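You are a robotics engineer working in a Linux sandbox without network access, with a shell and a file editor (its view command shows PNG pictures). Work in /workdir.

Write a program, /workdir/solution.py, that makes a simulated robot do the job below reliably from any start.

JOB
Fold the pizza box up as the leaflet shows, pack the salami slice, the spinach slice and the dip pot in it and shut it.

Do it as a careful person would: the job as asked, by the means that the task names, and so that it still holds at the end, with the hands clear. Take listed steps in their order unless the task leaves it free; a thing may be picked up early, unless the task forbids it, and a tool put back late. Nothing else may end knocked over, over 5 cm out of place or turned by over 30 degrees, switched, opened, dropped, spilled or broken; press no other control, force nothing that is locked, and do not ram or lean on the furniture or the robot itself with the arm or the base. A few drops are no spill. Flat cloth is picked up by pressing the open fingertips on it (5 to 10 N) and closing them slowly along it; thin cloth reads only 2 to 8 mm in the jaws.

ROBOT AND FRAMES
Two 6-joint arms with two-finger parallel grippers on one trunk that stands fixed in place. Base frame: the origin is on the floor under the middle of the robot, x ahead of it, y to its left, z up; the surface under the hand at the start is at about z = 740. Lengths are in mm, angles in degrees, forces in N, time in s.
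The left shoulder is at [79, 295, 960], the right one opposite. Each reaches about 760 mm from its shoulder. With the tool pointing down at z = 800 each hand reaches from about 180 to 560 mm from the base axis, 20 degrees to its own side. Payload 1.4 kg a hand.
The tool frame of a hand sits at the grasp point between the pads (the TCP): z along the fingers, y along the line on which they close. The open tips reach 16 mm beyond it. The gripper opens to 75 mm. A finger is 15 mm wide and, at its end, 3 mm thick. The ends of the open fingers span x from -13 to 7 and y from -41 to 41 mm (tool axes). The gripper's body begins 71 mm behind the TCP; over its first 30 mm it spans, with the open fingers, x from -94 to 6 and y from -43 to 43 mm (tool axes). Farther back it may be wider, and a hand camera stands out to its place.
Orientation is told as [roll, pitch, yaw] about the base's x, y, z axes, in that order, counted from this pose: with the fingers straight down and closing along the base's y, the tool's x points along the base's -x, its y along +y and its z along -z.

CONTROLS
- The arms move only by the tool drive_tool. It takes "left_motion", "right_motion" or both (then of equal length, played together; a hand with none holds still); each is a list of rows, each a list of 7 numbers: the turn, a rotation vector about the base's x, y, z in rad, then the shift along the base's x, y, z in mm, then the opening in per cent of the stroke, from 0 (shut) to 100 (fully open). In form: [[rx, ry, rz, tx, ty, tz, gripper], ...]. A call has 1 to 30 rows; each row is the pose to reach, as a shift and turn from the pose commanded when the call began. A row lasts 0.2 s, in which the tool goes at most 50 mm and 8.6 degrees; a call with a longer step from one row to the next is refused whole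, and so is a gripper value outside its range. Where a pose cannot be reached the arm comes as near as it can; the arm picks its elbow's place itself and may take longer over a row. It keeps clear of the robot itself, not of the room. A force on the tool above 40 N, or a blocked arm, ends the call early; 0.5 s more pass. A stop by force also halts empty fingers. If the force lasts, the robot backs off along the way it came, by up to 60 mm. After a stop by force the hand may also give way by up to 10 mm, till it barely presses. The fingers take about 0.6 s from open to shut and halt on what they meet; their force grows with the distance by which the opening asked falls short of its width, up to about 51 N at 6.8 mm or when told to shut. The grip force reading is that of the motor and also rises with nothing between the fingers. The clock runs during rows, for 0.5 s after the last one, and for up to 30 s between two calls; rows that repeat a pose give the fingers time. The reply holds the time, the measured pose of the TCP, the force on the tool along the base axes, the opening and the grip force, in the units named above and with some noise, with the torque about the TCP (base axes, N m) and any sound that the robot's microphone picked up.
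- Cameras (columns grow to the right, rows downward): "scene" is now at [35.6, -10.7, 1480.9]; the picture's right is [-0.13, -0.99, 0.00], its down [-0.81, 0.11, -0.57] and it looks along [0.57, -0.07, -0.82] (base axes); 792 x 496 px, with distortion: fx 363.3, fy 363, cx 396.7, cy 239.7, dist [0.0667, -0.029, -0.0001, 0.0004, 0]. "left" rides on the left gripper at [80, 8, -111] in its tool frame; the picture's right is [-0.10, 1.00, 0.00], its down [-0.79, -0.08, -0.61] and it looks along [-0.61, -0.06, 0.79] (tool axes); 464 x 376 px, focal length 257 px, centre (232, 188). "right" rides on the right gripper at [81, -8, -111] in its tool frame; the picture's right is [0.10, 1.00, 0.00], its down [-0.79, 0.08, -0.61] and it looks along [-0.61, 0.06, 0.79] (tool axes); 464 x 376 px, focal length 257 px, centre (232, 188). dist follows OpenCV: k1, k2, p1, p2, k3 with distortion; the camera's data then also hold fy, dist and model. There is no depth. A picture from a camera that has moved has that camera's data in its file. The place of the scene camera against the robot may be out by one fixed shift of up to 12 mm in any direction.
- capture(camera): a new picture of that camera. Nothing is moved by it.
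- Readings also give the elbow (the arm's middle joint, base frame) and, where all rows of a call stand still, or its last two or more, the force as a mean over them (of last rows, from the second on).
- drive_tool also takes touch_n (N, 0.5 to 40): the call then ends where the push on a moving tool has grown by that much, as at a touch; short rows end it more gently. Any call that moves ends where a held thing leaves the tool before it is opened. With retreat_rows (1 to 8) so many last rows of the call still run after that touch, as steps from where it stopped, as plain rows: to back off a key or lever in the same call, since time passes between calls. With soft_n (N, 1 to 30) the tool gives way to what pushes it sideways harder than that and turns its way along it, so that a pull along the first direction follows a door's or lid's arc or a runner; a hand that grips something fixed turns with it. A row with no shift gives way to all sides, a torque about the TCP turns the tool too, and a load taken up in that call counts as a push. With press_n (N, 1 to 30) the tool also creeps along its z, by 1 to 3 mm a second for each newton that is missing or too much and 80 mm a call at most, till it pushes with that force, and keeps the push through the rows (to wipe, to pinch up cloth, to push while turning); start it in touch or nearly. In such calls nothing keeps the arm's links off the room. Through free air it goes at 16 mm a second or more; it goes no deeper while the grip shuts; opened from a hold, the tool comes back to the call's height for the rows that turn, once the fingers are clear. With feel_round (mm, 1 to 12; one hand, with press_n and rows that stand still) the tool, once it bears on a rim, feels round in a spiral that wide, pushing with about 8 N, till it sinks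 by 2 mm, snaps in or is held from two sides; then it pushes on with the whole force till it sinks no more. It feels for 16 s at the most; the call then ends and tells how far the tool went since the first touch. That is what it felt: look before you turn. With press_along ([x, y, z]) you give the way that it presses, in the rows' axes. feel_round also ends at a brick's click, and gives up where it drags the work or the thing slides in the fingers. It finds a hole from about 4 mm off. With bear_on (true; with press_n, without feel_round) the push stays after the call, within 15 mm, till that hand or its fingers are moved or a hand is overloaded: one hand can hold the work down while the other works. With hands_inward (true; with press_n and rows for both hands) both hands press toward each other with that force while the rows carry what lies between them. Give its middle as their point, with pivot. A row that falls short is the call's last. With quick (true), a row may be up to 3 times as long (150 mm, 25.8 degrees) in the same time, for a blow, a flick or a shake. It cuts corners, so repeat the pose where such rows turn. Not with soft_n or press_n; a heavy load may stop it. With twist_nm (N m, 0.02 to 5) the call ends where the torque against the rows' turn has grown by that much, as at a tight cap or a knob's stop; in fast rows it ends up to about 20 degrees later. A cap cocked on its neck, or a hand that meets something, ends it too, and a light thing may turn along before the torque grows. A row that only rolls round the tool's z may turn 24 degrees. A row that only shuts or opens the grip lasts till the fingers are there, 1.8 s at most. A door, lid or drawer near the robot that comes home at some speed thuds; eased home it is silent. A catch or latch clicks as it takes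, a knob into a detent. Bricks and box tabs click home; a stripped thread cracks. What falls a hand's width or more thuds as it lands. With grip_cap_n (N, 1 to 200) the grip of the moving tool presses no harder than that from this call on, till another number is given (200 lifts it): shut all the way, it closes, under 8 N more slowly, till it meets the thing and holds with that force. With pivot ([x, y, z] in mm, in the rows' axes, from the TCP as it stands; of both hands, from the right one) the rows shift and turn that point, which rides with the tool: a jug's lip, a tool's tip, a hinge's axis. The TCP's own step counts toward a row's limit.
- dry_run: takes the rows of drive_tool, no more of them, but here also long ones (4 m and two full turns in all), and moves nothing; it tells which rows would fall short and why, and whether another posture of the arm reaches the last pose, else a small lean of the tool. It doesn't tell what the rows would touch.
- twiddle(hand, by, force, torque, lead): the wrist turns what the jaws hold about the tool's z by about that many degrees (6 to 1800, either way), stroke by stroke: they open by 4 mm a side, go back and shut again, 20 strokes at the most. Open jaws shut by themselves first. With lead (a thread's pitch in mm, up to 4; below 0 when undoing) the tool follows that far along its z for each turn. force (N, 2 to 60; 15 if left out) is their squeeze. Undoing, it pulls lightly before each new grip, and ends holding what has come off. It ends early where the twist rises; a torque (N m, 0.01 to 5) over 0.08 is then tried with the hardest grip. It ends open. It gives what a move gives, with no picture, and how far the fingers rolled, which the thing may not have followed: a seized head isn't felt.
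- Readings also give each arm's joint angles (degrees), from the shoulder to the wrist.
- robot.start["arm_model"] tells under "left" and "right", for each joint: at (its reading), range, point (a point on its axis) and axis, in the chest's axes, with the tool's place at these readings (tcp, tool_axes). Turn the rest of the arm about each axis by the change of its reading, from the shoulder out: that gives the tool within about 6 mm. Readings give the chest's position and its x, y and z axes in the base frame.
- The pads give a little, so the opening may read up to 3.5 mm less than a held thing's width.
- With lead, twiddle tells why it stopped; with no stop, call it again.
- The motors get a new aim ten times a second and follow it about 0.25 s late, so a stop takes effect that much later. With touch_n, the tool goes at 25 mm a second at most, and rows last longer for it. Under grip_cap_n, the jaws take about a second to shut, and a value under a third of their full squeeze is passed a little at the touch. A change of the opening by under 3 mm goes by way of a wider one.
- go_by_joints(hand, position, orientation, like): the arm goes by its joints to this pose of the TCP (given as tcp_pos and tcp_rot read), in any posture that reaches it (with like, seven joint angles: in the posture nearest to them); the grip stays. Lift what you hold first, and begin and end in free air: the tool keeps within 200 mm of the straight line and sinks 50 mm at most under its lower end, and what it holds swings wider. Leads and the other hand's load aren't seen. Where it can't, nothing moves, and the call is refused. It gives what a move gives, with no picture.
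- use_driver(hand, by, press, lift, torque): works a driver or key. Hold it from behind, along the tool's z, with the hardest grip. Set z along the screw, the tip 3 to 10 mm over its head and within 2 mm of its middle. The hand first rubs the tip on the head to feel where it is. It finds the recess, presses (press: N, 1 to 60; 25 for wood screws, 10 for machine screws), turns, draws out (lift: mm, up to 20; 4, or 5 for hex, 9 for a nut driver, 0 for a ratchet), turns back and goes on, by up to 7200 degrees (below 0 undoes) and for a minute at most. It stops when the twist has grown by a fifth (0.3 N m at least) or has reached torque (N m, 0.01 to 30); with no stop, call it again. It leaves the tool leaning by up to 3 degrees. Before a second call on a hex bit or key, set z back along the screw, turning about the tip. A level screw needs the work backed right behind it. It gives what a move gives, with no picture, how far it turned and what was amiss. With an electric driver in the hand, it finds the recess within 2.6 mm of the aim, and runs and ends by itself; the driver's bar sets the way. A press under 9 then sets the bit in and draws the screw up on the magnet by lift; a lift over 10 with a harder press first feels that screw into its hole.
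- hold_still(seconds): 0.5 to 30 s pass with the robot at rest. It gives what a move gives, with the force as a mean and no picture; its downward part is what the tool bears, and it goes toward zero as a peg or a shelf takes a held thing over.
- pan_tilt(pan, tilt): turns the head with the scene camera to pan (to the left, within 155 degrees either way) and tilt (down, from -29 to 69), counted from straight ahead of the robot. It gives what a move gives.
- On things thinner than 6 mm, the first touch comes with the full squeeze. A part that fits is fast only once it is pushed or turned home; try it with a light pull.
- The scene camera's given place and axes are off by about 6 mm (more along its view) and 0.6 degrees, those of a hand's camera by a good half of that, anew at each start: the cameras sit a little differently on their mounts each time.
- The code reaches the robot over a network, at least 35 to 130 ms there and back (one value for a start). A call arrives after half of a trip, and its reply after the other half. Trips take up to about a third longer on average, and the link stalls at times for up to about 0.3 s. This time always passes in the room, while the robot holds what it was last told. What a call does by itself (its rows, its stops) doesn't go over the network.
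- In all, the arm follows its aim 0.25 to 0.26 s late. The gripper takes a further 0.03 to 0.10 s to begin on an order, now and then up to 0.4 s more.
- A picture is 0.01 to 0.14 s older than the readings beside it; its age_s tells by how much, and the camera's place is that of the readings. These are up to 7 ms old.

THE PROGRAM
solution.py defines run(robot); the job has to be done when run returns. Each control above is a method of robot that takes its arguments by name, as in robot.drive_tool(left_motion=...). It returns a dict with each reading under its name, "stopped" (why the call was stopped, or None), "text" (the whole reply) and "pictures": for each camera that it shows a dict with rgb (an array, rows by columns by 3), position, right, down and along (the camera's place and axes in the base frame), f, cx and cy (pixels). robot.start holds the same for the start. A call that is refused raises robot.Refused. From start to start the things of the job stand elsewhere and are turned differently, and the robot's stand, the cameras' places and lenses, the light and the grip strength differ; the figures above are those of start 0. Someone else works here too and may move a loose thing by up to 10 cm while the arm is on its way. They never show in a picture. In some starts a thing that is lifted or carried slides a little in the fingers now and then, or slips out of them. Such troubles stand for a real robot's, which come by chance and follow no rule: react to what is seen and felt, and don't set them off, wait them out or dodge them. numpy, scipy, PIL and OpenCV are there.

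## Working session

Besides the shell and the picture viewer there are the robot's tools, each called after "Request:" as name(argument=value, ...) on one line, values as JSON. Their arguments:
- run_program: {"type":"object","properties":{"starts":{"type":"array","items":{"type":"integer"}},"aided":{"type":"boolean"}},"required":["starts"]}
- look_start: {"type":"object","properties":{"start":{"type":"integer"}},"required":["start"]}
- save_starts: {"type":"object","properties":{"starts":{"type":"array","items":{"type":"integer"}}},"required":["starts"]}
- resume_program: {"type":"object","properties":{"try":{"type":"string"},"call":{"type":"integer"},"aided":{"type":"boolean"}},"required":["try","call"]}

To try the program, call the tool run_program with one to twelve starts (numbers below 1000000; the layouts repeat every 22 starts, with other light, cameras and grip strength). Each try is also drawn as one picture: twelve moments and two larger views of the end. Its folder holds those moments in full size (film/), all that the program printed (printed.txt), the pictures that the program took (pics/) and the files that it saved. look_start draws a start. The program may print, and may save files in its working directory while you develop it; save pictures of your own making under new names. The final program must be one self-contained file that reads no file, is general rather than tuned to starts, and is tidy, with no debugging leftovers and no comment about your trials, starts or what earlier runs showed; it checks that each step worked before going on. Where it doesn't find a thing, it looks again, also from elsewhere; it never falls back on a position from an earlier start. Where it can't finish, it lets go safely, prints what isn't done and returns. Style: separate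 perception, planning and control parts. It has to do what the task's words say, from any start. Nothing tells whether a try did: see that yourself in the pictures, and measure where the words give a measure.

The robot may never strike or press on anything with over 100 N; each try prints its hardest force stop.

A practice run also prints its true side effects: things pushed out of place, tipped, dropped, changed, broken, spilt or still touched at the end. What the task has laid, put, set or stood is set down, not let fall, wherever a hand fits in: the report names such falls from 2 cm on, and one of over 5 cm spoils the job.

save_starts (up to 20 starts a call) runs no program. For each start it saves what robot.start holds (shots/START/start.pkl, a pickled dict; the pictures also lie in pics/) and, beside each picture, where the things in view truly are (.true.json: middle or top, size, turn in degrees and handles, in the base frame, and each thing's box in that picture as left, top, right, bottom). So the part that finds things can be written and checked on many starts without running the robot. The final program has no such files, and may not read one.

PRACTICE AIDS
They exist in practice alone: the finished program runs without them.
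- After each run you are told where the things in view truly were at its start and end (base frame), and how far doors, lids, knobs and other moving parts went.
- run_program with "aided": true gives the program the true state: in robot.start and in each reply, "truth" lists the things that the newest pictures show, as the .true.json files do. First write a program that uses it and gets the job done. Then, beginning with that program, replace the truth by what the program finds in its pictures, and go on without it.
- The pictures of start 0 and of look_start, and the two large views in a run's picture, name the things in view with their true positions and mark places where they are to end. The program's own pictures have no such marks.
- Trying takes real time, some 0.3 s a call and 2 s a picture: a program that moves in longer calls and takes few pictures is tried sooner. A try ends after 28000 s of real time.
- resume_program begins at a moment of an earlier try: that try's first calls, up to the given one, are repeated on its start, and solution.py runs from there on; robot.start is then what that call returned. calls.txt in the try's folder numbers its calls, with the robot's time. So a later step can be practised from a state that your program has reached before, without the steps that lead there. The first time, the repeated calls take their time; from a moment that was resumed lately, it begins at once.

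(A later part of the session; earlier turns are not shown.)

```bash
cd /workdir; cat src/e_job.py
```

```text
# =====================================================================================
# The job
# =====================================================================================

@dataclass
class Step:
    """A step of the job: how it is planned and done, the rest angles that it should leave,
    and the least that will do for the sum of the first `counted` of them."""
    title: str
    plan: object
    act: object
    leaves: dict
    least: float = 0.0
    attempts: int = 6
    counted: int = 1


class Job:
    SURVEY = {"left": [(40, -5, 90, 83, 90, 0), (28, 14, 76, 82, 97, -90), (42, 14, 76, 82, 97, 85), (48, 28, 52, 80, 90, 0)],
              "right": [(55, 12, 75, 82, 90, 0), (48, 25, 48, 80, 90, 0), (42, 32, 53, 82, 85, -70), (20, 22, 64, 80, 90, 0)]}

    def __init__(self, robot):
        self.tracker, self.room = Tracker(), Room()
        self.hands = Hands(robot, self.tracker, self.room)
        self.packed = {}
        self.steps = [
            *(self.flap_step(f"{side} side", 152, 85, 79) for side in HANDS),
            self.flap_step("inner wall", 0, 18, 13),
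            *(self.ear_step(f"{side} front ear", 144, 78) for side in HANDS),
            Step("roll the front wall", roll_task, self.roll_front, {"front wall": 89, "wall top": 80, "inner wall": 100}, 82, 4),
            *(self.ear_step(f"{side} back ear", 148, 82) for side in HANDS),
            self.flap_step("lid flap", 108, 58, 48),
            *(self.flap_step(f"{side} lid wing", 122, 66, 58) for side in HANDS),
            Step("raise the lid", raise_task, self.raise_lid, {"back wall": 38, "lid": 34}, 27),
        ]

    @property
    def box(self):
        return self.tracker.box

    def flap_step(self, name, last, rest, least):
        return Step(f"fold the {name}", lambda box: flap_task(box, name),
                    lambda option: self.fold_flap(option, name, last), {name: rest}, least, 16)

    def ear_step(self, name, last, least):
        return Step(f"fold the {name}", lambda box: ear_task(box, name, last + 6 * (box.angles[name] > 70)),
                    self.fold_ear, {name: least + 5}, least)

    def run(self):
        unfinished = "find the things on the table"
        try:
            self.survey()
            while self.steps:
                unfinished = self.steps[0].title
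                self.fold(self.steps[0])
                self.steps.pop(0)
            while len(self.packed) < len(FOODS):
                name = min(set(FOODS) - set(self.packed), key=lambda name: remoteness(self.room.things[name][0][:3, 3]))
                unfinished = f"pack the {name}"
                self.persist(6, lambda: self.pack(name))
            unfinished = "shut the lid"
            self.fold(Step(unfinished, shut_task, self.shut_lid, {"back wall": 87, "lid": 93}, 178, 7, 2))
            print("The box is folded, packed and shut.")
        except Trouble as trouble:
            print(f"Not done: {unfinished}, and what comes after it ({trouble}).")
            self.hands.withdraw()
        with contextlib.suppress(Trouble):
            self.hands.park(*HANDS)

    def persist(self, attempts, attempt):
        """Repeats an attempt till it reports success, freeing the hands after each mishap."""
        reason = "it did not hold"
        for _ in range(attempts):
            try:
                if attempt():
                    return
            except Trouble as trouble:
                reason = trouble
                self.hands.withdraw()
        raise Trouble(reason)

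    # ----- looking round

    def survey(self):
        """Finds the box and what stands about it, and learns the errors of the arms from these views."""
        views = []
        for swing in (0, 12, -8):
            for hand in HANDS:
                self.hands.park(other_hand(hand))
                for q in self.SURVEY[hand]:
                    self.hands.travel(hand, np.add(q, [swing, 0, 0, 0, 0, 0]), STROKE)
                    views.append(self.hands.snap(hand))
                if hand not in self.tracker.mounts:
                    self.tracker.find_mount(views[-4:])
            if len(self.tracker.find(views[-8:])) >= 5:
                corner, leaflet, board = find_fixtures([self.tracker.prepare(view) for view in views], self.box)
                if leaflet is not None:
                    break
        else:
            raise Trouble("the box, the leaflet or the board was not found")
        self.room.furnish(corner, leaflet, board)
        self.tracker.leaflet = leaflet
        for name in FOODS:
            self.note_food(name, find_food(views, name, board, 200, self.support))
        for name in FOODS:
            self.locate(name)

    def support(self, where):
        """How high above the table a thing lies at a place."""
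        for frame_, size in ((self.box.where, np.array([183, 193, CARD])), self.room.things["board"]):
            if (np.abs((invert(frame_) @ where)[:2, 3]) < size[:2] / 2).all():
                return size[2]
        return 0.0

    def note_food(self, name, where):
        if where is not None:
            self.room.things.pop(name, None)
            self.packed.pop(name, None)
            inside = invert(self.box.where) @ where
            if np.abs(inside[:2, 3]).max() < 80:
                self.packed[name] = inside
            else:
                self.room.things[name] = (where, FOODS[name])
        return where is not None

    def locate(self, name):
        """Looks for a food where it was last seen, then about the box and the board."""
        board = self.room.things["board"]
        last = self.box.where @ self.packed[name] if name in self.packed else self.room.things.get(name, board)[0]
        for around in (last, self.box.where, board[0]):
            for views in self.hands.looks(around[:3, 3], 3):
                if self.note_food(name, find_food(views, name, around, 200, self.support)):
                    return
        raise Trouble(f"the {name} was not found")

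    # ----- bringing the box within reach

    def arrange(self, task, later=()):
        """The best option for a task, after sliding the box to a better place if need be; None if there is none."""
        for _ in range(4 * bool(task.options)):
            option = choose(self.room, task, self.box.where)
            fits = self.room.space(task.cloud, task.needs, self.box.where) > 2
            if fits and option.margin >= GOOD:
                return option
            margin, goal = find_station(self.room, self.box, task, [plan() for plan in later])
            if fits and option.margin > max(ENOUGH, margin - 2):
                return option
            if margin < ENOUGH:
                break
            self.slide_box(goal)
        return None

    def slide_box(self, goal):
        hands, start = self.hands, self.box.where
        hand, key, path = plan_slide(self.room, self.box, goal)
        if len(path) < 2:
            raise Trouble("the box cannot be moved")
        hands.park(other_hand(hand))
        loose = key.but(squeeze=0)
        hands.approach(hand, loose.idle(70), loose.idle(0 if key.squeeze else 8))
        hands.do(hand, [key.but(gap=12, squeeze=0), key, key, key] if key.squeeze else key.touchdown())
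        keys = [key.placed(invert(start) @ place) for place in path]
        drag = -0.5 * key.force[2] * unit(keys[-1].point - key.point + 1e-6 * X)
        end = keys[-1].but(squeeze=0)
        hands.do(hand, [*(each.but(force=each.force + drag) for each in keys + keys[-1:] * 3), end, end.idle(), end.idle(4), end.idle(70)], 15)
        self.tracker.expect(replace(self.box, where=path[-1]))
        hands.measure()

    # ----- folding

    def fold(self, step):
        """Does a step, and does it again till its creases are seen to rest where they should."""
        def later_task(count):
            box = self.box
            for each in self.steps[:count]:
                box = box.folded(each.leaves)
            return lambda: self.steps[count].plan(box)

        def attempt():
            try:
                option = self.arrange(step.plan(self.box), [later_task(count) for count in range(1, min(3, len(self.steps)))])
                if not option:
                    raise Trouble("the work cannot be reached")
                self.hands.park(option.hand if option.holds else other_hand(option.hand))
                step.act(option)
                self.tracker.expect(self.box.folded(step.leaves))
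            except Trouble as trouble:
                print(f"Trying to {step.title}: {trouble}.")
                self.hands.withdraw()
            self.hands.measure(*step.leaves)
            return sum(self.box.angles[name] for name in list(step.leaves)[:step.counted]) >= step.least

        self.persist(step.attempts, attempt)
        if "front wall" in step.leaves:
            self.tracker.lock(Roll.LATCHED)

    def fold_flap(self, option, name, last):
        """Crimps a panel that lies low; strokes one that stands high enough over, as it springs back by a good third."""
        hands, hand, flap, rest = self.hands, option.hand, option.move, self.box.angles[name]
        low = rest < 27
        hands.approach(hand, flap.hover(), (flap.straddle() if low else flap.reach(rest)).idle(8))
        for keys, grip in flap.crimp() if low else flap.stroke(rest, last + 7 * (rest > 72)):
            hands.do(hand, keys, grip_cap_n=grip)
        if keys[-1].gap < 30:
            hands.wait(2 + 6 * (rest > 72))
        hands.do(hand, flap.release(keys))

    def fold_ear(self, option):
        hands, hand, ear = self.hands, option.hand, option.move
        hands.hold(other_hand(hand), option.holds[0])
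        hands.approach(hand, ear.hover(), ear.reach()[0].idle(26))
        hands.do(hand, ear.reach(), 15)
        hands.grip(hand, 0)
        if hands.gap(hand) < 1:
            raise Trouble("the ear is not in the jaws")
        hands.do(hand, ear.fold(ear.first, ear.last))
        hands.wait(8)
        hands.do(hand, ear.leave(), 15)
        hands.park(hand)
        hands.let_go()

    def roll_front(self, option):
        """Rolls the double wall; the other hand first holds the box, then presses the tabs into their slots."""
        hands, hand, roll = self.hands, option.hand, option.move
        helper, (hold, press) = other_hand(hand), option.holds
        hands.hold(helper, hold)
        hands.approach(hand, *roll.come)
        hands.heard = ""
        hands.do(hand, roll.up, 12)
        hands.do(hand, roll.over, 12)
        for _ in range(4):
            hands.do(hand, roll.seat(hands.gap(hand)), 12)
            if hands.gap(hand) < 13 and hands.tip(hand)[2, 3] < TABLE + 22:
                break
        before = hands.tip(hand)[:3, 3]
        hands.let_go()
        shifted = shift((hands.tip(hand)[:3, 3] - before) * [1, 1, 0]) @ self.box.where
        self.tracker.expect(Box(shifted, self.box.angles).folded(Roll.PINCHED))
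        hands.approach(helper, press.idle(50), press.idle(8), unsure=4)
        for force in (0, 4, 8, 14, 18, 22, 25, 28):
            if hands.heard.count("click") < 2:
                hands.do(helper, [press.but(force=-force * UP)], 8)
                hands.wait(0.5 + force / 10)
        hands.do(helper, [press.idle(), press.idle(40)], 15)
        hands.park(helper)
        hands.do(hand, roll.leave, 12)

    def raise_lid(self, option):
        hands, hand, move = self.hands, option.hand, option.move
        hands.hold(other_hand(hand), option.holds[0])
        hands.approach(hand, *move.come)
        for keys in (move.lift, move.push, move.leave):
            hands.do(hand, keys, 15)
        hands.let_go()

    def shut_lid(self, option):
        hands, hand, move = self.hands, option.hand, option.move
        if not option.holds:
            hands.hold(hand, move)
            hands.wait(25)
            hands.let_go()
            return
        helper, tuck = other_hand(hand), option.holds[0]
        hands.approach(helper, *tuck.come)
        hands.do(helper, [tuck.stop], 10)
        hands.holding = {helper: tuck.stop.placed(self.box.where)}
        hands.approach(hand, *move.come)
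        hands.do(hand, move.push, 15)
        hands.holding = {hand: move.push[-1].placed(self.box.where)}
        hands.do(helper, [tuck.stop.moved(-30 * Y), tuck.come[0]], 15)
        self.tracker.expect(Box(self.box.where @ shift(-8 * Y), self.box.angles).folded(Shut.UPRIGHT))
        hands.measure("lid")
        hands.go(helper, tuck.hover)
        hands.do(helper, tuck.catch, 15)
        hands.settle(helper, tuck.catch[-1], self.box.where, 1.5)
        hands.do(helper, tuck.enter[:12], 8)
        hands.do(helper, tuck.enter[12:], 8)
        hands.do(helper, tuck.home, 8)
        hands.wait(20)
        hands.holding = {}
        hands.do(hand, move.leave, 15)
        hands.do(helper, [tuck.home[-1].idle(above) for above in (5, 10, 20, 70)], 15)

    # ----- packing

    def pack(self, name):
        """Puts a food into the box; true once it is seen to lie there."""
        hands = self.hands
        if hands.doubted:
            hands.measure()
        self.locate(name)
        if name in self.packed:
            return True
        option = self.arrange(pack_task(self.room, self.box, name, self.packed), [lambda: shut_task(self.box)])
        if not option:
            self.draw_nearer(name)
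            return False
        hands.park(other_hand(option.hand))
        self.put_in(option.hand, option.move, self.pick(option.hand, option.move, name))
        self.note_food(name, self.box.where @ option.move.slot)
        hands.measure()
        self.locate(name)
        return name in self.packed

    def draw_nearer(self, name):
        hands = self.hands
        hand, keys = plan_drag(self.room, name, obstacles_of(carry(self.box.where, standing(self.box))))
        if not keys:
            raise Trouble(f"the {name} cannot be reached")
        hands.park(other_hand(hand))
        hands.travel(hand, ARMS[hand].joints(keys[0].tip()), 0)
        hands.play({hand: keys}, np.eye(4), 10)
        self.note_food(name, shift(keys[-1].point - keys[0].point) @ self.room.things[name][0])

    def pick(self, hand, move, name):
        """Grips a food after a close look at it, and tells where it lay."""
        hands, where = self.hands, self.room.things[name][0]
        hands.travel(hand, ARMS[hand].joints(where @ move.wide.idle(60).tip()), STROKE)
        seen = find_food([self.tracker.prepare(hands.snap(hand))], name, where, 24, self.support)
        if seen is None or max(apart(seen, where)) > 20:
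            raise Trouble(f"the {name} is not where it was")
        hands.play({hand: [move.wide.idle(28)]}, seen)
        hands.settle(hand, move.wide.idle(28), seen)
        hands.play({hand: [move.wide] * 2}, seen, 8)
        hands.grip(hand, 0, grip_cap_n=14)
        self.check_grip(hand, move)
        return seen

    def check_grip(self, hand, move):
        if abs(self.hands.gap(hand) - move.grasp.gap) > 12:
            raise Trouble("the food is not in the jaws")

    def put_in(self, hand, move, source):
        """Sets the gripped food down in the box, or back where it lay if the box has gone."""
        hands, way = self.hands, move.way(hand, source, self.box.where)
        try:
            hands.play({hand: way}, np.eye(4), 15)
            self.check_grip(hand, move)
            hands.make_sure(hand, load=move.load)
            hands.settle(hand, move.down.idle(move.LIFT), self.box.where)
        except Trouble:
            self.check_grip(hand, move)
            reached = np.argmin([apart(key.tip(), hands.tip(hand))[0] for key in way])
            hands.play({hand: way[reached::-1]}, np.eye(4), 15)
            self.set_down(hand, move.grasp, source)
            raise
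        self.set_down(hand, move.down, self.box.where)

    def set_down(self, hand, key, where):
        loose = key.but(gap=key.gap + 8, squeeze=0)
        self.hands.play({hand: [key.idle(8), key.idle(2), *[key.idle(-1)] * 2]}, where, 10)
        self.hands.play({hand: [*[loose] * 4, loose.idle(Carry.LIFT + 10)]}, where, 12)


def run(robot):
    Job(robot).run()
```

```bash
cd /workdir; cat src/d_ctrl.py
```

```text
# =====================================================================================
# Control
# =====================================================================================

FULL_GRIP = 200


class Trouble(Exception):
    """A move or a step did not go as planned."""


class Driver:
    """Turns keys into the robot's rows and keeps track of what each arm was last told."""

    DOWNWARD = np.diag([-1.0, 1, -1])

    def __init__(self, robot):
        self.robot, self.reply, self.heard = robot, robot.start, ""
        self.told = {hand: self.reading(hand) for hand in HANDS}
        self.opening = {hand: min(self.gap(hand), STROKE) for hand in HANDS}
        self.trim, self.adrift = {hand: np.zeros(6) for hand in HANDS}, set()

    def reading(self, hand):
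        axes = Rotation.from_euler("xyz", self.reply[hand + "_tcp_rot"], degrees=True).as_matrix()
        return pose(axes @ self.DOWNWARD, self.reply[hand + "_tcp_pos"])

    def read_joints(self, hand):
        return IDEAL_ARMS[hand].joints(self.reading(hand) @ TIP)

    def aim(self, hand):
        return IDEAL_ARMS[hand].joints(self.told[hand] @ TIP)

    def joints(self, hand):
        return ARMS[hand].from_motors(self.read_joints(hand))

    def tip(self, hand):
        return ARMS[hand].forward(self.joints(hand))

    def gap(self, hand):
        return self.reply[hand + "_finger_gap"]

    def play(self, ways, where, speed=30.0, **options):
        """Moves hands through their keys, given in the frame `where`, by at most `speed` mm a row."""
        aims = {}
        for hand, keys in ways.items():
            arm, keys = ARMS[hand], [key.placed(where) for key in keys]
            aims[hand] = [(arm.aim(arm.joints(key.tip()), key.force, key.point), key.gap - key.squeeze)
                          for key in keys]
        self.follow(aims, speed, **options)

    def settle(self, hand, key, where, within=1.0):
        """In free air, trims the aims until the hand, which friction holds back, stands at the key."""
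        arm, goal = ARMS[hand], where @ key.tip()
        for _ in range(4):
            if max(apart(self.tip(hand), goal) / [within, 0.5 * within]) < 1:
                break
            self.trim[hand] = np.clip(self.trim[hand] + arm.joints(goal) - self.joints(hand), -1.5, 1.5)
            self.play({hand: [key]}, where)

    def follow(self, aims, speed=45.0, **options):
        """Moves hands together through their pairs of joint aims and openings."""
        moments = [{hand: (IDEAL_ARMS[hand].forward(q + self.trim[hand]) @ invert(TIP), max(opening, 0))
                    for hand, (q, opening) in zip(aims, moment)} for moment in zip(*aims.values())]
        while moments:
            rows = self.rows(moments, speed)
            moments = rows[self.send(rows[:30], options):]

    def rows(self, moments, speed):
        rows, before = [], {hand: (self.told[hand], self.opening[hand]) for hand in HANDS}
        for after in moments:
            count = 1 + max(int(max(apart(before[hand][0], after[hand][0]) / [speed, 8])) for hand in after)
            for t in np.arange(1, count + 1) / count:
                rows.append({hand: (between(before[hand][0], after[hand][0], t),
                                    (1 - t) * before[hand][1] + t * after[hand][1]) for hand in after})
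            before = after
        return rows

    def send(self, rows, options):
        """Gives the number of rows done. Card that gives way in the jaws ends a call early, which is no harm."""
        motions = {}
        for hand in rows[0]:
            start = self.told[hand]
            motions[hand + "_motion"] = [
                [*np.radians(to_vector(goal[:3, :3] @ start[:3, :3].T)).tolist(), *(goal - start)[:3, 3].tolist(),
                 float(np.clip(100 * opening / STROKE, 0, 100))] for goal, opening in (row[hand] for row in rows)]
        try:
            self.hear(self.robot.drive_tool(**motions, **options))
        except self.robot.Refused as refusal:
            raise Trouble(f"a move was refused: {refusal}")
        row = re.search(r"row (\d+)", self.reply["stopped"] or "")
        done = min(max(int(row[1]), 1), len(rows)) if row else len(rows)
        for hand, (goal, opening) in rows[done - 1].items():
            self.told[hand], self.opening[hand] = goal, opening
        self.check(rows[0])
        return done

    def hear(self, reply):
        self.reply = reply
        self.heard += reply["text"]

    def check(self, moved=()):
        """After a stop, or a row that fell short, the robot counts from about where its hands really are."""
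        stopped, short = self.reply["stopped"] or "", "out of reach" in self.reply["text"]
        for hand in HANDS:
            if stopped or short and hand in moved:
                self.told[hand] = self.reading(hand)
                self.adrift.add(hand)
        if short or stopped and "left the tool" not in stopped:
            raise Trouble(f"a move ended early: {stopped or 'out of reach'}")

    def anchor(self, hand):
        """In free air, tells the robot the very pose from which a hand's next rows count."""
        turned = Rotation.from_matrix(self.told[hand][:3, :3] @ self.DOWNWARD).as_euler("xyz", degrees=True)
        with contextlib.suppress(self.robot.Refused):
            self.hear(self.robot.go_by_joints(hand=hand, position=self.told[hand][:3, 3].tolist(), orientation=turned.tolist(),
                                              like=list(self.reply[hand + "_joint angles"])))
            self.adrift.discard(hand)

    def grip(self, hand, opening, **options):
        self.send([{hand: (self.told[hand], opening)}], options)

    def wait(self, seconds):
        self.hear(self.robot.hold_still(seconds=seconds))
        self.check()

    def snap(self, hand):
        picture = self.robot.capture(camera=hand)["pictures"][hand]
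        return View(picture, hand, {each: self.read_joints(each) for each in HANDS}, {each: self.gap(each) for each in HANDS})


class Hands(Driver):
    """Moves about the box: free travel, holding it with one hand while the other works, and looking at it."""

    def __init__(self, robot, tracker, room):
        super().__init__(robot)
        self.tracker, self.room, self.holding, self.unknown = tracker, room, {}, ()
        self.doubted = self.confirmed = False

    def obstacles(self, hand):
        """The other arm and the box, whose creases may have sprung back if they have not been seen since."""
        other, box = other_hand(hand), self.tracker.box
        shapes = [box.sprung(self.unknown, share) for share in np.linspace(0.4, 1, 7)]
        arm = bulk(ARMS[other], self.joints(other), self.aim(other), self.gap(other))
        return np.vstack([obstacles_of(arm, ARMS[other].radii), obstacles_of(carry(box.where, standing(*shapes)), 4)])

    def travel(self, hand, goal, gap):
        arm, self.trim[hand] = ARMS[hand], np.zeros(6)
        way = self.room.route(arm, self.joints(hand), np.asarray(goal, float), gap, self.obstacles(hand))
        self.follow({hand: [(arm.aim(q), gap) for q in [*way, way[-1], way[-1]]]}, grip_cap_n=FULL_GRIP)
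        if hand in self.adrift:
            self.anchor(hand)

    def park(self, *hands):
        for hand in hands:
            if np.abs(self.joints(hand) - PARKED).max() > 8:
                self.travel(hand, PARKED, self.opening[hand])

    def go(self, hand, key):
        self.travel(hand, ARMS[hand].joints(self.tracker.box.where @ key.tip()), key.gap)

    def do(self, hand, keys, speed=30.0, **options):
        """Plays keys given in the box frame, while a holding hand takes up their sideways push."""
        keys = [key.placed(self.tracker.box.where) for key in keys]
        ways = {other: [hold.but(force=hold.force - 0.8 * key.force * [1, 1, 0]) for key in keys]
                for other, hold in self.holding.items()}
        self.play({**ways, hand: keys}, np.eye(4), speed, **options)

    def make_sure(self, hand, unsure=1.5, load=None):
        """Makes sure by a close look, past the points of a load, that the box is still there."""
        view = self.tracker.prepare(self.snap(hand))
        if load is not None:
            view.hide(carry(self.tip(hand), 1.15 * load))
        if not self.tracker.refine(view, unsure) and not self.confirmed:
            self.doubted = True
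            raise Trouble("the box is not where it was")

    def approach(self, hand, hover, near=None, unsure=1.5):
        """Goes over the work, looks, and comes to rest near it."""
        self.go(hand, hover)
        self.make_sure(hand, unsure)
        if near:
            self.do(hand, [near], 20)
            self.settle(hand, near, self.tracker.box.where)

    def hold(self, hand, key):
        self.approach(hand, key.idle(70))
        self.do(hand, [key.idle(10), *key.touchdown()], 15)
        self.holding = {hand: key.placed(self.tracker.box.where)}

    def let_go(self):
        holding, self.holding = self.holding, {}
        for hand, key in holding.items():
            self.play({hand: [key.idle(), key.idle(8), key.idle(70)]}, np.eye(4), 20)

    def withdraw(self):
        """Frees the hands from whatever they were at: they ease off, open a little and back out along the fingers."""
        for hand in sorted(HANDS, key=lambda hand: hand in self.holding):
            tip, self.trim[hand] = self.tip(hand), np.zeros(6)
            gap = 0 if self.gap(hand) < 1 else min(self.gap(hand) + 30, STROKE)
            keys = [Key(carry(tip, -back * UP), tip[:3, :3], gap) for back in (3, 6, 9, 12, 30, 50, 70, 90)]
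            keys = list(itertools.takewhile(lambda key: self.room.margins(hand, [key], np.eye(4))[0] > -2, keys))
            if tip[2, 3] < TABLE + 100 and keys:
                with contextlib.suppress(Trouble):
                    self.play({hand: keys}, np.eye(4))
        self.holding = {}

    def looks(self, target, count):
        """Yields a growing list of views of a point, each from another side."""
        views, free = [], [hand for hand in HANDS if hand not in self.holding]
        for _ in range(count):
            hand, q = viewpoint(self.room, target, views, {each: self.joints(each) for each in free},
                                {each: self.obstacles(each) for each in free})
            self.park(*set(free) - {hand})
            self.travel(hand, q, STROKE)
            views.append(self.tracker.prepare(self.snap(hand)))
            yield views

    def measure(self, *creases):
        """Finds where the box now lies and how far these creases are folded."""
        box, self.unknown = self.tracker.box, creases
        target = carry(box.where, box.cloud(creases or ["floor"]).mean(0) * [0.7, 0.8, 0.7])
        if not any(len(views) > 1 and self.tracker.follow(views[-3:], creases) for views in self.looks(target, 6)):
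            raise Trouble("the box cannot be made out")
        self.unknown = ()
        self.confirmed, self.doubted = self.doubted and max(apart(box.where, self.tracker.box.where)) < 5, False
```

```bash
cd /workdir; sed -n 1,400p src/c_plan.py
```

```text
# =====================================================================================
# Planning
# =====================================================================================

@dataclass
class Key:
    """A moment of a hand's way: where a fingertip is (finger -1 or 1 along the tool's y,
    0 for the middle), the tool's axes, the gap, the force that this tip exerts,
    and by how much the jaws are told to close beyond the gap."""
    point: np.ndarray
    axes: np.ndarray
    gap: float
    force: np.ndarray = field(default_factory=NOWHERE.copy)
    finger: int = 0
    squeeze: float = 0.0

    def tip(self):
        return pose(self.axes, self.point - self.axes[:, 1] * self.finger * self.gap / 2)

    def placed(self, where):
        axes = where[:3, :3]
        return replace(self, point=carry(where, self.point), axes=axes @ self.axes, force=axes @ self.force)

    def moved(self, by, **changes):
        return replace(self, point=self.point + by, **changes)

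    def but(self, **changes):
        return replace(self, **changes)

    def idle(self, above=0.0):
        return self.moved(above * UP, force=NOWHERE)

    def outline(self):
        return [self]

    def touchdown(self):
        """Comes down softly before the force builds up."""
        return [self.idle(2), self.idle(-2), self.idle(-3), *(self.but(force=self.force * t) for t in (0.25, 0.55, 1))]


class Flap:
    """How one hand folds up a panel whose neighbour lies flat on the table, in the box frame.

    The inner fingertip pins the neighbour down like the point of a compass. The outer finger takes
    the panel's edge along as the jaws close and the hand leans over. `slide` picks the place along
    the crease, `facing` the side of the camera and `tilt` a slant along the crease."""

    def __init__(self, name, facing, tilt, slide, lean=40.0):
        panel = PANELS[name]
        self.out, self.axis, self.length = panel.out, panel.axis, panel.length
        self.origin = panel.crease + slide * self.axis
        self.upright = frame(-UP * cosd(tilt) - facing * self.axis * sind(tilt), facing * self.axis)
        self.inner = -int(np.sign(self.upright[:, 1] @ self.out))
        self.stiff = name.endswith("side")
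        self.lean, self.press = lean, 18.0

    def key(self, inset, lean, gap, down=0.0, inward=0.0, squeeze=0.0):
        """The inner tip on the card, `inset` inside the crease."""
        point = self.origin - inset * self.out + (CARD / 2 + 3 * sind(max(lean, 0))) * UP
        return Key(point, turn(self.axis, lean) @ self.upright, gap, -down * UP - inward * self.out, self.inner, squeeze)

    def hover(self):
        return self.key(18, 0, STROKE).moved(85 * UP)

    def straddle(self):
        """The inner tip by the crease and the outer tip on the table beyond the flat panel's edge."""
        return self.key(6, -4, self.length + 11)

    def crimp(self):
        """Stages, each with its grip force, that squeeze the flat panel's edge and lift it by friction."""
        def keys(*leans):
            return [self.key(1, lean, self.length, 17, np.interp(lean, [-3, -1, 15, 30], [0, 3, 3, 0]), STROKE)
                    for lean in leans]

        press = self.straddle().but(force=-17 * UP).touchdown()
        rise = keys(7, 9, 11, 13, 16, *np.arange(20, self.lean + 1, 4))
        stages = [press, keys(*[-3] * 5), keys(-1), keys(1), keys(3, 5), rise]
        return list(zip(stages, (8, 8, 17, 18, 21, 23) if self.stiff else (8, 8, 14, 14, 11, 11)))

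    def reach(self, angle):
        """The jaws astride the panel that rests at `angle`."""
        return self.key(min(44, STROKE - 5 - self.length * cosd(angle)), -2, STROKE)

    def stroke(self, first, last):
        """Takes the panel from its rest on to `last`, or as far as it goes before its edge would have to slip."""
        inset = min(44, STROKE - 5 - self.length * cosd(first)) - 2
        by_edge, by_face, lean, depth = [], [], -2.0, None
        for angle in np.linspace(first, last, int((last - first) / 6) + 2):
            across, rise = inset + self.length * cosd(angle), self.length * sind(angle) - CARD
            depth = depth or rise * cosd(lean) - across * sind(lean)
            rolling = atand(rise, across) - np.degrees(np.arcsin(min(depth / np.hypot(across, rise), 1)))
            if rolling > self.lean + 1 and angle < self.lean + 62:
                break
            lean = min(max(lean, rolling, (angle - 80) / 40 * self.lean), self.lean)
            gap = across * cosd(lean) + rise * sind(lean) - 2
            if gap < 1:
                break
            if angle > lean + 90:
                gap = (inset * sind(angle) + CARD * cosd(angle)) / sind(angle - lean)
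            squeeze = np.interp(angle, [50, 70, 110], [14, 8, 1.5])
            (by_edge if angle < 105 else by_face).append(self.key(inset, lean, gap, self.press, 0, squeeze))
        touch = self.reach(first).but(force=-self.press * UP).touchdown()
        return [(touch + by_edge[:1] * 3 + by_edge, 9 if self.stiff else 7)] + [(by_face, 18)] * bool(by_face)

    def release(self, stroke):
        """Lets the panel spring back while the inner tip still holds the box."""
        last = stroke[-1]
        inset = (self.origin - last.point) @ self.out
        wide = min(inset + self.length + 8, STROKE)
        keys = [self.key(inset, *stage) for stage in np.linspace([self.lean, last.gap + 5, -last.force[2]], [0, wide, 8], 9)]
        return keys + [keys[-1].idle(), keys[-1].idle(15), keys[-1].idle(60), self.hover()]

    def outline(self):
        stroke = self.stroke(60, 160)[-1][0]
        return [self.hover(), self.straddle().but(force=-17 * UP), self.key(44, 0, STROKE, self.press),
                self.key(1, self.lean, self.length, 17), self.key(18, self.lean, 60, self.press, 3), stroke[2], stroke[-1]]


class Roll(Flap):
    """Pushes the front wall up by the inner wall's raised edge, rolls that over the ears and pinches the two."""

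    LATCHED = {"front wall": 89.5, "wall top": 79, "inner wall": 100,
               "left side": 89, "right side": 89, "left front ear": 90, "right front ear": 90}
    PINCHED = {**LATCHED, "wall top": 58, "inner wall": 121}

    def __init__(self, facing, tilt, slide, rest):
        super().__init__("front wall", facing, tilt, slide)
        wall, top, inner = (rest[name] for name in ("front wall", "wall top", "inner wall"))
        if top + inner < 65:
            self.come = [self.at(-122, 70, -24, 0), self.at(-120, 8, -24, 0)]
            self.up = [self.at(-116, 0, -24, 0, 0, -1), self.at(-102, 0, -24, 0, 2, 0)]
            self.up += [self.under(angle, top + inner) for angle in np.linspace(0, 78, 14)]
            self.over = [self.upon(bend) for bend in np.linspace(38, 140, 14)]
            last = self.over[-1]
            tip = np.array([(self.origin - last.point) @ self.out, last.point[2] - CARD / 2])
            for t in np.linspace(0, 1, 9)[1:]:
                place = tip + ([8.5, 17] - tip) * [t, min(1, 1.5 * t)]
                self.over.append(self.at(*place, 0, last.gap + (10 - last.gap) * t, last.force[1] * (1 - t), -7))
        else:
            touch = self.behind(wall, 12, -20, STROKE)
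            self.come = [touch.moved(12 * self.out + 55 * UP), touch.moved(12 * self.out)]
            self.up = [touch, *sweep(self.behind, [(wall, 12, -20, STROKE, 0, 0), (90, 12, -20, STROKE, 6, 0)], 8)]
            self.over = sweep(self.behind, [(90, 12, -20, STROKE, 6, 0), (90, 12, -20, 42, 6, 0), (90, 14, -5, 40, 6, 5),
                                            (90, 24, 0, 34, 5, 10), (90, 34, 0, 20, 3, 10)])
        self.leave = [self.astride(12, 9), *(self.astride(14, gap) for gap in (24, 40, 56, 70, 70, 70)), self.astride(80, 70)]

    @staticmethod
    def way(angle):
        return np.array([-cosd(angle), sind(angle)])

    def section(self, wall, top, inner, along):
        """The inset and height of a point on the inner wall."""
        return 49 * self.way(wall) + 7 * self.way(wall + top) + along * self.way(wall + top + inner)

    def at(self, inset, height, lean, gap, inward=0.0, upward=0.0):
        return self.key(inset, lean, gap, -upward, inward).but(point=self.origin - inset * self.out + height * UP)

    def under(self, wall, raised):
        """Shut fingers push the rising walls on by the inner wall's edge."""
        lean = np.interp(wall, [30, 78], [-24, -15])
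        edge = self.section(wall, min(wall, 6), max(raised, 16 + min(wall, 14)), 47)
        return self.at(*(edge - 11 * self.way(90 + lean) - 7 * self.way(180 + lean)), lean, 0,
                       np.interp(wall, [0, 40, 78], [5, 3.5, 3]), np.interp(wall, [0, 15, 70], [0, 1.5, 0]))

    def upon(self, bend):
        """The inner fingertip bends the inner wall down and keeps the front wall upright by friction."""
        top = np.interp(bend, [38, 74, 180], [7, 16, 90])
        tip = self.section(84, top, bend - top, 37) - np.interp(bend, [35, 90], [4, 1.5]) * self.way(174 + bend)
        lever = tip - self.section(84, top, 0, 0)
        torques = [280, np.interp(bend - top, [16, 46, 140], [0, 240, 420])]
        force = np.linalg.solve([[tip[1], -tip[0]], [lever[1], -lever[0]]], torques)
        gap = max(0, tip[0] + np.interp(bend, [35, 100], [-25, 24]))
        return self.at(*tip, np.interp(bend, [35, 100], [-15, 0]), gap, *force)

    def behind(self, wall, below, lean, gap, inward=0.0, down=0.0):
        """The outer finger against the top of a front wall that has sprung back, its tip that far below it."""
        tip = 49 * self.way(wall) + 2 * self.way(wall - 90) - below * self.way(90 + lean)
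        return self.at(*tip, lean, gap, inward, -down).but(finger=-self.inner)

    def astride(self, height, gap, inward=0.0, upward=0.0):
        return self.at(3.5, height, 0, gap, inward, upward).but(finger=0)

    def seat(self, gap):
        """From a pinch of that width, the jaws ease off, slide down the two walls and close again."""
        wide = np.clip(gap + 6, 16, 30)
        return [*(self.astride(height, wide, 3, -10) for height in (28, 24, 20, 16, 12, 12, 12, 12)),
                *[self.astride(12, 9, 1, -6)] * 6]

    def outline(self):
        return [self.come[0], *self.up[::5], *self.over[4::4], self.leave[-1], self.seat(0)[-1]]


def pointing(heading, tilt, roll):
    """Tool axes: fingers down, slanted by `tilt` toward `heading`; at no roll the camera trails."""
    return turn(UP, heading) @ turn(Y, -tilt) @ np.diag([-1.0, 1, -1]) @ turn(UP, roll)


class Ear:
    """The hand pinches an ear from above and turns about its crease, which keeps the side wall steady."""

    RADIUS, HEIGHT, SIDE = 33.0, 29.0, 84.0

    def __init__(self, name, facing, tilt, first, last):
        self.first, self.last = first, last
        sx, sy = np.sign(PANELS[name].crease[:2])
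        self.root = pose(turn(Y, sx * (90 - self.SIDE)), [91.5 * sx, 93.5 * sy, CARD / 2])
        self.sense, self.ahead = sx * sy, sy * Y
        self.upright = frame(self.ahead * sind(tilt) - UP * cosd(tilt), facing * self.ahead)
        self.radius = self.RADIUS + 4 * facing

    def key(self, angle, gap=None):
        key = Key(self.radius * self.ahead + self.HEIGHT * UP, self.upright, gap or CARD, squeeze=0 if gap else STROKE)
        return key.placed(self.root @ pose(turn(UP, self.sense * angle), NOWHERE))

    def hover(self):
        return self.key(self.first, 36).idle(50)

    def reach(self):
        return [self.key(self.first, gap) for gap in (36, 36, 24, 12)]

    def fold(self, first, last):
        return [self.key(angle) for angle in np.linspace(first, last, int(abs(last - first) / 7) + 2)]

    def leave(self):
        """Goes back with the ear to about its rest before opening."""
        rest = 0.66 * (self.last - 16)
        keys = [self.key(rest, gap) for gap in (8, 16, 24, 32, 32)]
        return self.fold(self.last, rest + 4) + keys + [keys[-1].idle(50)]

    def outline(self):
        return [self.hover(), *self.fold(self.first, self.last)[:-1:4], self.key(self.last), self.leave()[-1]]


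def sweep(key, stations, steps=4):
    """Keys made from values that run evenly from station to station."""
    return [key(*values) for a, b in zip(stations, stations[1:]) for values in np.linspace(a, b, steps + 1)[1:]]


def backward(angle):
    """The direction that rises by `angle` from the way in which the flat lid lies."""
    return cosd(angle) * Y + sind(angle) * UP


def lid_crease(wall):
    return PANELS["back wall"].crease + 49 * backward(wall)


class Raise:
    """Shut fingers wedge under the lid's end, run down the lid to its crease and push the stiff back wall up."""

    def __init__(self, facing, tilt):
        self.upright = Flap("back wall", facing, tilt, 0).upright
        behind = self.key(0, 0, 222, -7, -42)
        self.come = [behind.idle(60), behind]
        self.lift = sweep(self.key, [(0, 0, 215, -2, -42, 0, 0), (0, 0, 187, -1, -42, 0, 2), (0, 12, 186, 1, -42, 0, 2),
                                     (0, 30, 168, 3, -42, 0, 0), (0, 45, 150, 3, -48, 0, 0), (0, 62, 130, 3, -52, 0, 0),
                                     (0, 62, 9, 3, -52, 1, 0)])
        self.push = sweep(self.key, [(0, 62, 9, 3, -52, 5), (25, 50, 9, 3, -52, 8), (55, 45, 7, 3, -52, 9), (84, 42, 3, 3, -35, 9)])
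        self.leave = sweep(self.key, [(84, 42, 3, 3, -35, 3), (35, 40, 5, 3, -52, 0)])
        self.leave += [self.leave[-1].moved(by) for by in ([0, 30, -15], [0, 90, 0], [0, 130, 90])]

    def key(self, wall, lid, along, off, lean, push=0.0, forward=0.0):
        """The fingertips `along` the lid from its crease and `off` its middle plane."""
        outward = backward(wall + lid - 90)
        return Key(lid_crease(wall) + along * backward(wall + lid) + off * outward, turn(X, lean) @ self.upright, 0,
                   -push * outward - forward * Y)

    def outline(self):
        return [*self.come, *self.lift[11::4], *self.push[3::4], self.leave[-1]]


class Shut:
    """The fingers' slanted edges push the back wall upright and roll onto its top, where they keep it by friction."""

    UPRIGHT = {"back wall": 90, "lid": 62, "left back ear": 90, "right back ear": 90}

    def __init__(self, tilt):
        self.tilt = tilt
        near = self.key(34, 42, 0, 0, 6)
        self.come = [near.moved([0, 130, 45]), near.moved([0, 100, 5])]
        self.push = [near, *sweep(self.key, [(36, 42, 0, 0), (65, 48, 4, 1), (90, 56, 7, 1), (90, 76, 7, 4),
                                             (90, 96, 6, 8), (90, 96, 4, 14)])]
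        self.leave = sweep(self.key, [(87, 96, 0, 0, 1.5), (87, 88, 0, 0, 30)], 6)
        self.leave.append(self.leave[-1].idle(60))

    def key(self, wall, slope, forward, down, off=CARD / 2):
        axes = frame(X * sind(self.tilt) - backward(slope) * cosd(self.tilt), backward(slope - 90))
        corner = lid_crease(wall) + backward(wall) + off * backward(wall - 90)
        return Key(corner + axes @ [9, 0, 10], axes, 0, -forward * Y - down * UP)

    def outline(self):
        return [*self.come, *self.push[::4], self.leave[-1]]


class Tuck:
    """The hand first keeps the box from sliding ahead. Then one fingertip lowers the lid,
    while the other bends its flap in till that has passed behind the front wall."""

    HINGE, LENGTH = lid_crease(90), PANELS["lid"].length

    def __init__(self, facing, tilt, lean):
        self.wall = Flap("front wall", facing, tilt, 0)
        self.stop = Key(np.array([0, -103, 38.0]), turn(X, lean) @ self.wall.upright, 0)
        self.catch = sweep(self.key, [(45, 20, 13, 66), (36, 18, 24, 60), (23, 14, 40, 48), (22, 10, 28, 28)])
        self.come = [self.stop.moved([0, -40, 60]), self.stop.moved([0, -12, 0])]
        self.hover = self.catch[0].moved([0, -30, 10])
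        self.enter = sweep(self.key, [(22, 10, 28, 28, 0), (22, 18, 16, 25, 0.5), (22, 24, -2, 24, 2.5), (9, 24, -2, 24, 2.5)], 6)
        self.home = sweep(self.key, [(9, 24, -2, 24, 2.5), (10, 22, 22, 22, 0), (5, 22, 32, 22, 0), (-2, 22, 32, 22, 0)], 6)

    def key(self, rise, before, beyond, below, push=0.0):
        """The inner tip on the lid, which rises by that angle, before its end; the outer tip beyond and below that end."""
        along, normal = backward(180 - rise), backward(90 - rise)
        inner = self.HINGE + (self.LENGTH - before) * along + CARD / 2 * normal
        across = inner - (self.HINGE + (self.LENGTH + beyond) * along - below * normal)
        axes = turn(X, atand(across[2], across[1])) @ self.wall.upright
        return Key(inner, axes, np.linalg.norm(across), -push * along, self.wall.inner)

    def outline(self):
        return [self.stop, self.hover, self.catch[0], self.catch[-1], self.enter[-1], self.home[-1]]


def box_distance(points, low, high):
    outside = np.maximum(low - points, points - high)
    return np.linalg.norm(np.maximum(outside, 0), axis=-1) + np.minimum(outside.max(-1), 0)


def clearance(middles, radii, obstacles):
    """The least distance from each set of balls to obstacles given as rows of x, y, z and radius."""
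    if not len(obstacles):
        return np.full(middles.shape[:-2], np.inf)
    distances = (cdist(middles.reshape(-1, 3), obstacles[:, :3]) - obstacles[:, 3]).min(1)
    return (distances.reshape(middles.shape[:-1]) - radii).min(-1)


def obstacles_of(middles, radii=0.0):
    return np.concatenate([middles, (middles[..., 0] * 0 + radii)[..., None]], -1).reshape(-1, 4)


def postures(arm, keys, where):
    """Joint angles, motor aims and gaps for keys given in the frame `where` (or in each of many frames)."""
    q = arm.joints(where[..., None, :, :] @ np.array([key.tip() for key in keys]))
    forces = np.array([key.force for key in keys]) @ np.swapaxes(where[..., :3, :3], -1, -2)
    return q, arm.aim(q, forces, carry(where, [key.point for key in keys])), np.array([key.gap for key in keys])


def bulk(arm, q, aim, gap):
    """The arm's balls where it is, and where the robot's own collision check takes it to be."""
    return np.stack([arm.balls(q, gap), IDEAL_ARMS[arm.name].balls(aim, np.minimum(gap + 20, STROKE))])


class Room:
    """What the arms and the box have to keep clear of. Loose things are blocks: their underside's pose and their size."""

    def __init__(self):
        self.leaflet = self.corner = self.depth = None
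        self.things, self.level = {}, TABLE

    def furnish(self, corner, leaflet, board):
        """Walls stand at the table's right end, and no nearer than behind the leaflet and the board."""
        self.corner, self.leaflet, self.things["board"] = corner, leaflet, (board, BOARD)
        backs = np.vstack([carry(leaflet, grid([-210, 210], [190], [0])), carry(board, rectangle(BOARD, 0, 5)[0])])
        self.depth = carry(invert(corner), backs)[:, 1].max() + 10

    def around(self, name):
        """The room as it is for a hand that picks this thing up."""
        room = copy.copy(self)
        room.things = {other: self.things[other] for other in FOODS if other in self.things and other != name}
        room.level = TABLE + BOARD[2]
        return room

    @staticmethod
    def trunk(points):
        distance = box_distance(points, *BEAM)
        for arm in ARMS.values():
            distance = np.minimum(distance, box_distance(points, arm.base - [10, 10, 70], arm.base + 10) - 45)
        return distance

    def fixtures(self, points):
        """The distance to the walls, to the loose things, and to the leaflet as a wedge behind its foot."""
        if self.leaflet is None:
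            return np.inf
        x, y, z = np.moveaxis(carry(invert(self.leaflet), points), -1, 0)
        faces = np.stack([z * LEAFLET_FACE[1] - y * LEAFLET_FACE[2], z - 265, np.abs(x) - 210], -1)
        distance = np.minimum(box_distance(faces, -np.inf, 0), ([10, self.depth] - carry(invert(self.corner), points)[..., :2]).min(-1))
        for where, size in self.things.values():
            distance = np.minimum(distance, box_distance(carry(invert(where), points), -size / [2, 2, 1], size / [2, 2, 1]))
        return distance

    def margin(self, arm, q, aim, gap, others=()):
        """The least of the joints' slack in degrees and half the clearance in mm, for each posture."""
        margins = np.minimum(arm.slack(aim), arm.slack(q - arm.offsets))
        some = margins > 0
        if some.any():
            both = bulk(arm, q[some], aim[some], np.broadcast_to(gap, some.shape)[some])
            clear = np.minimum(self.trunk(both).min(0), self.fixtures(both[0]) - 6) - arm.radii
            clear[:, 6:] = np.minimum(clear[:, 6:], (both[0, ..., 2] - self.level - arm.radii)[:, 6:] * 2)
            clear = np.minimum(clear.min(-1), clearance(both, arm.radii, others).min(0) - 3)
            margins[some] = np.minimum(margins[some], clear / 2)
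```

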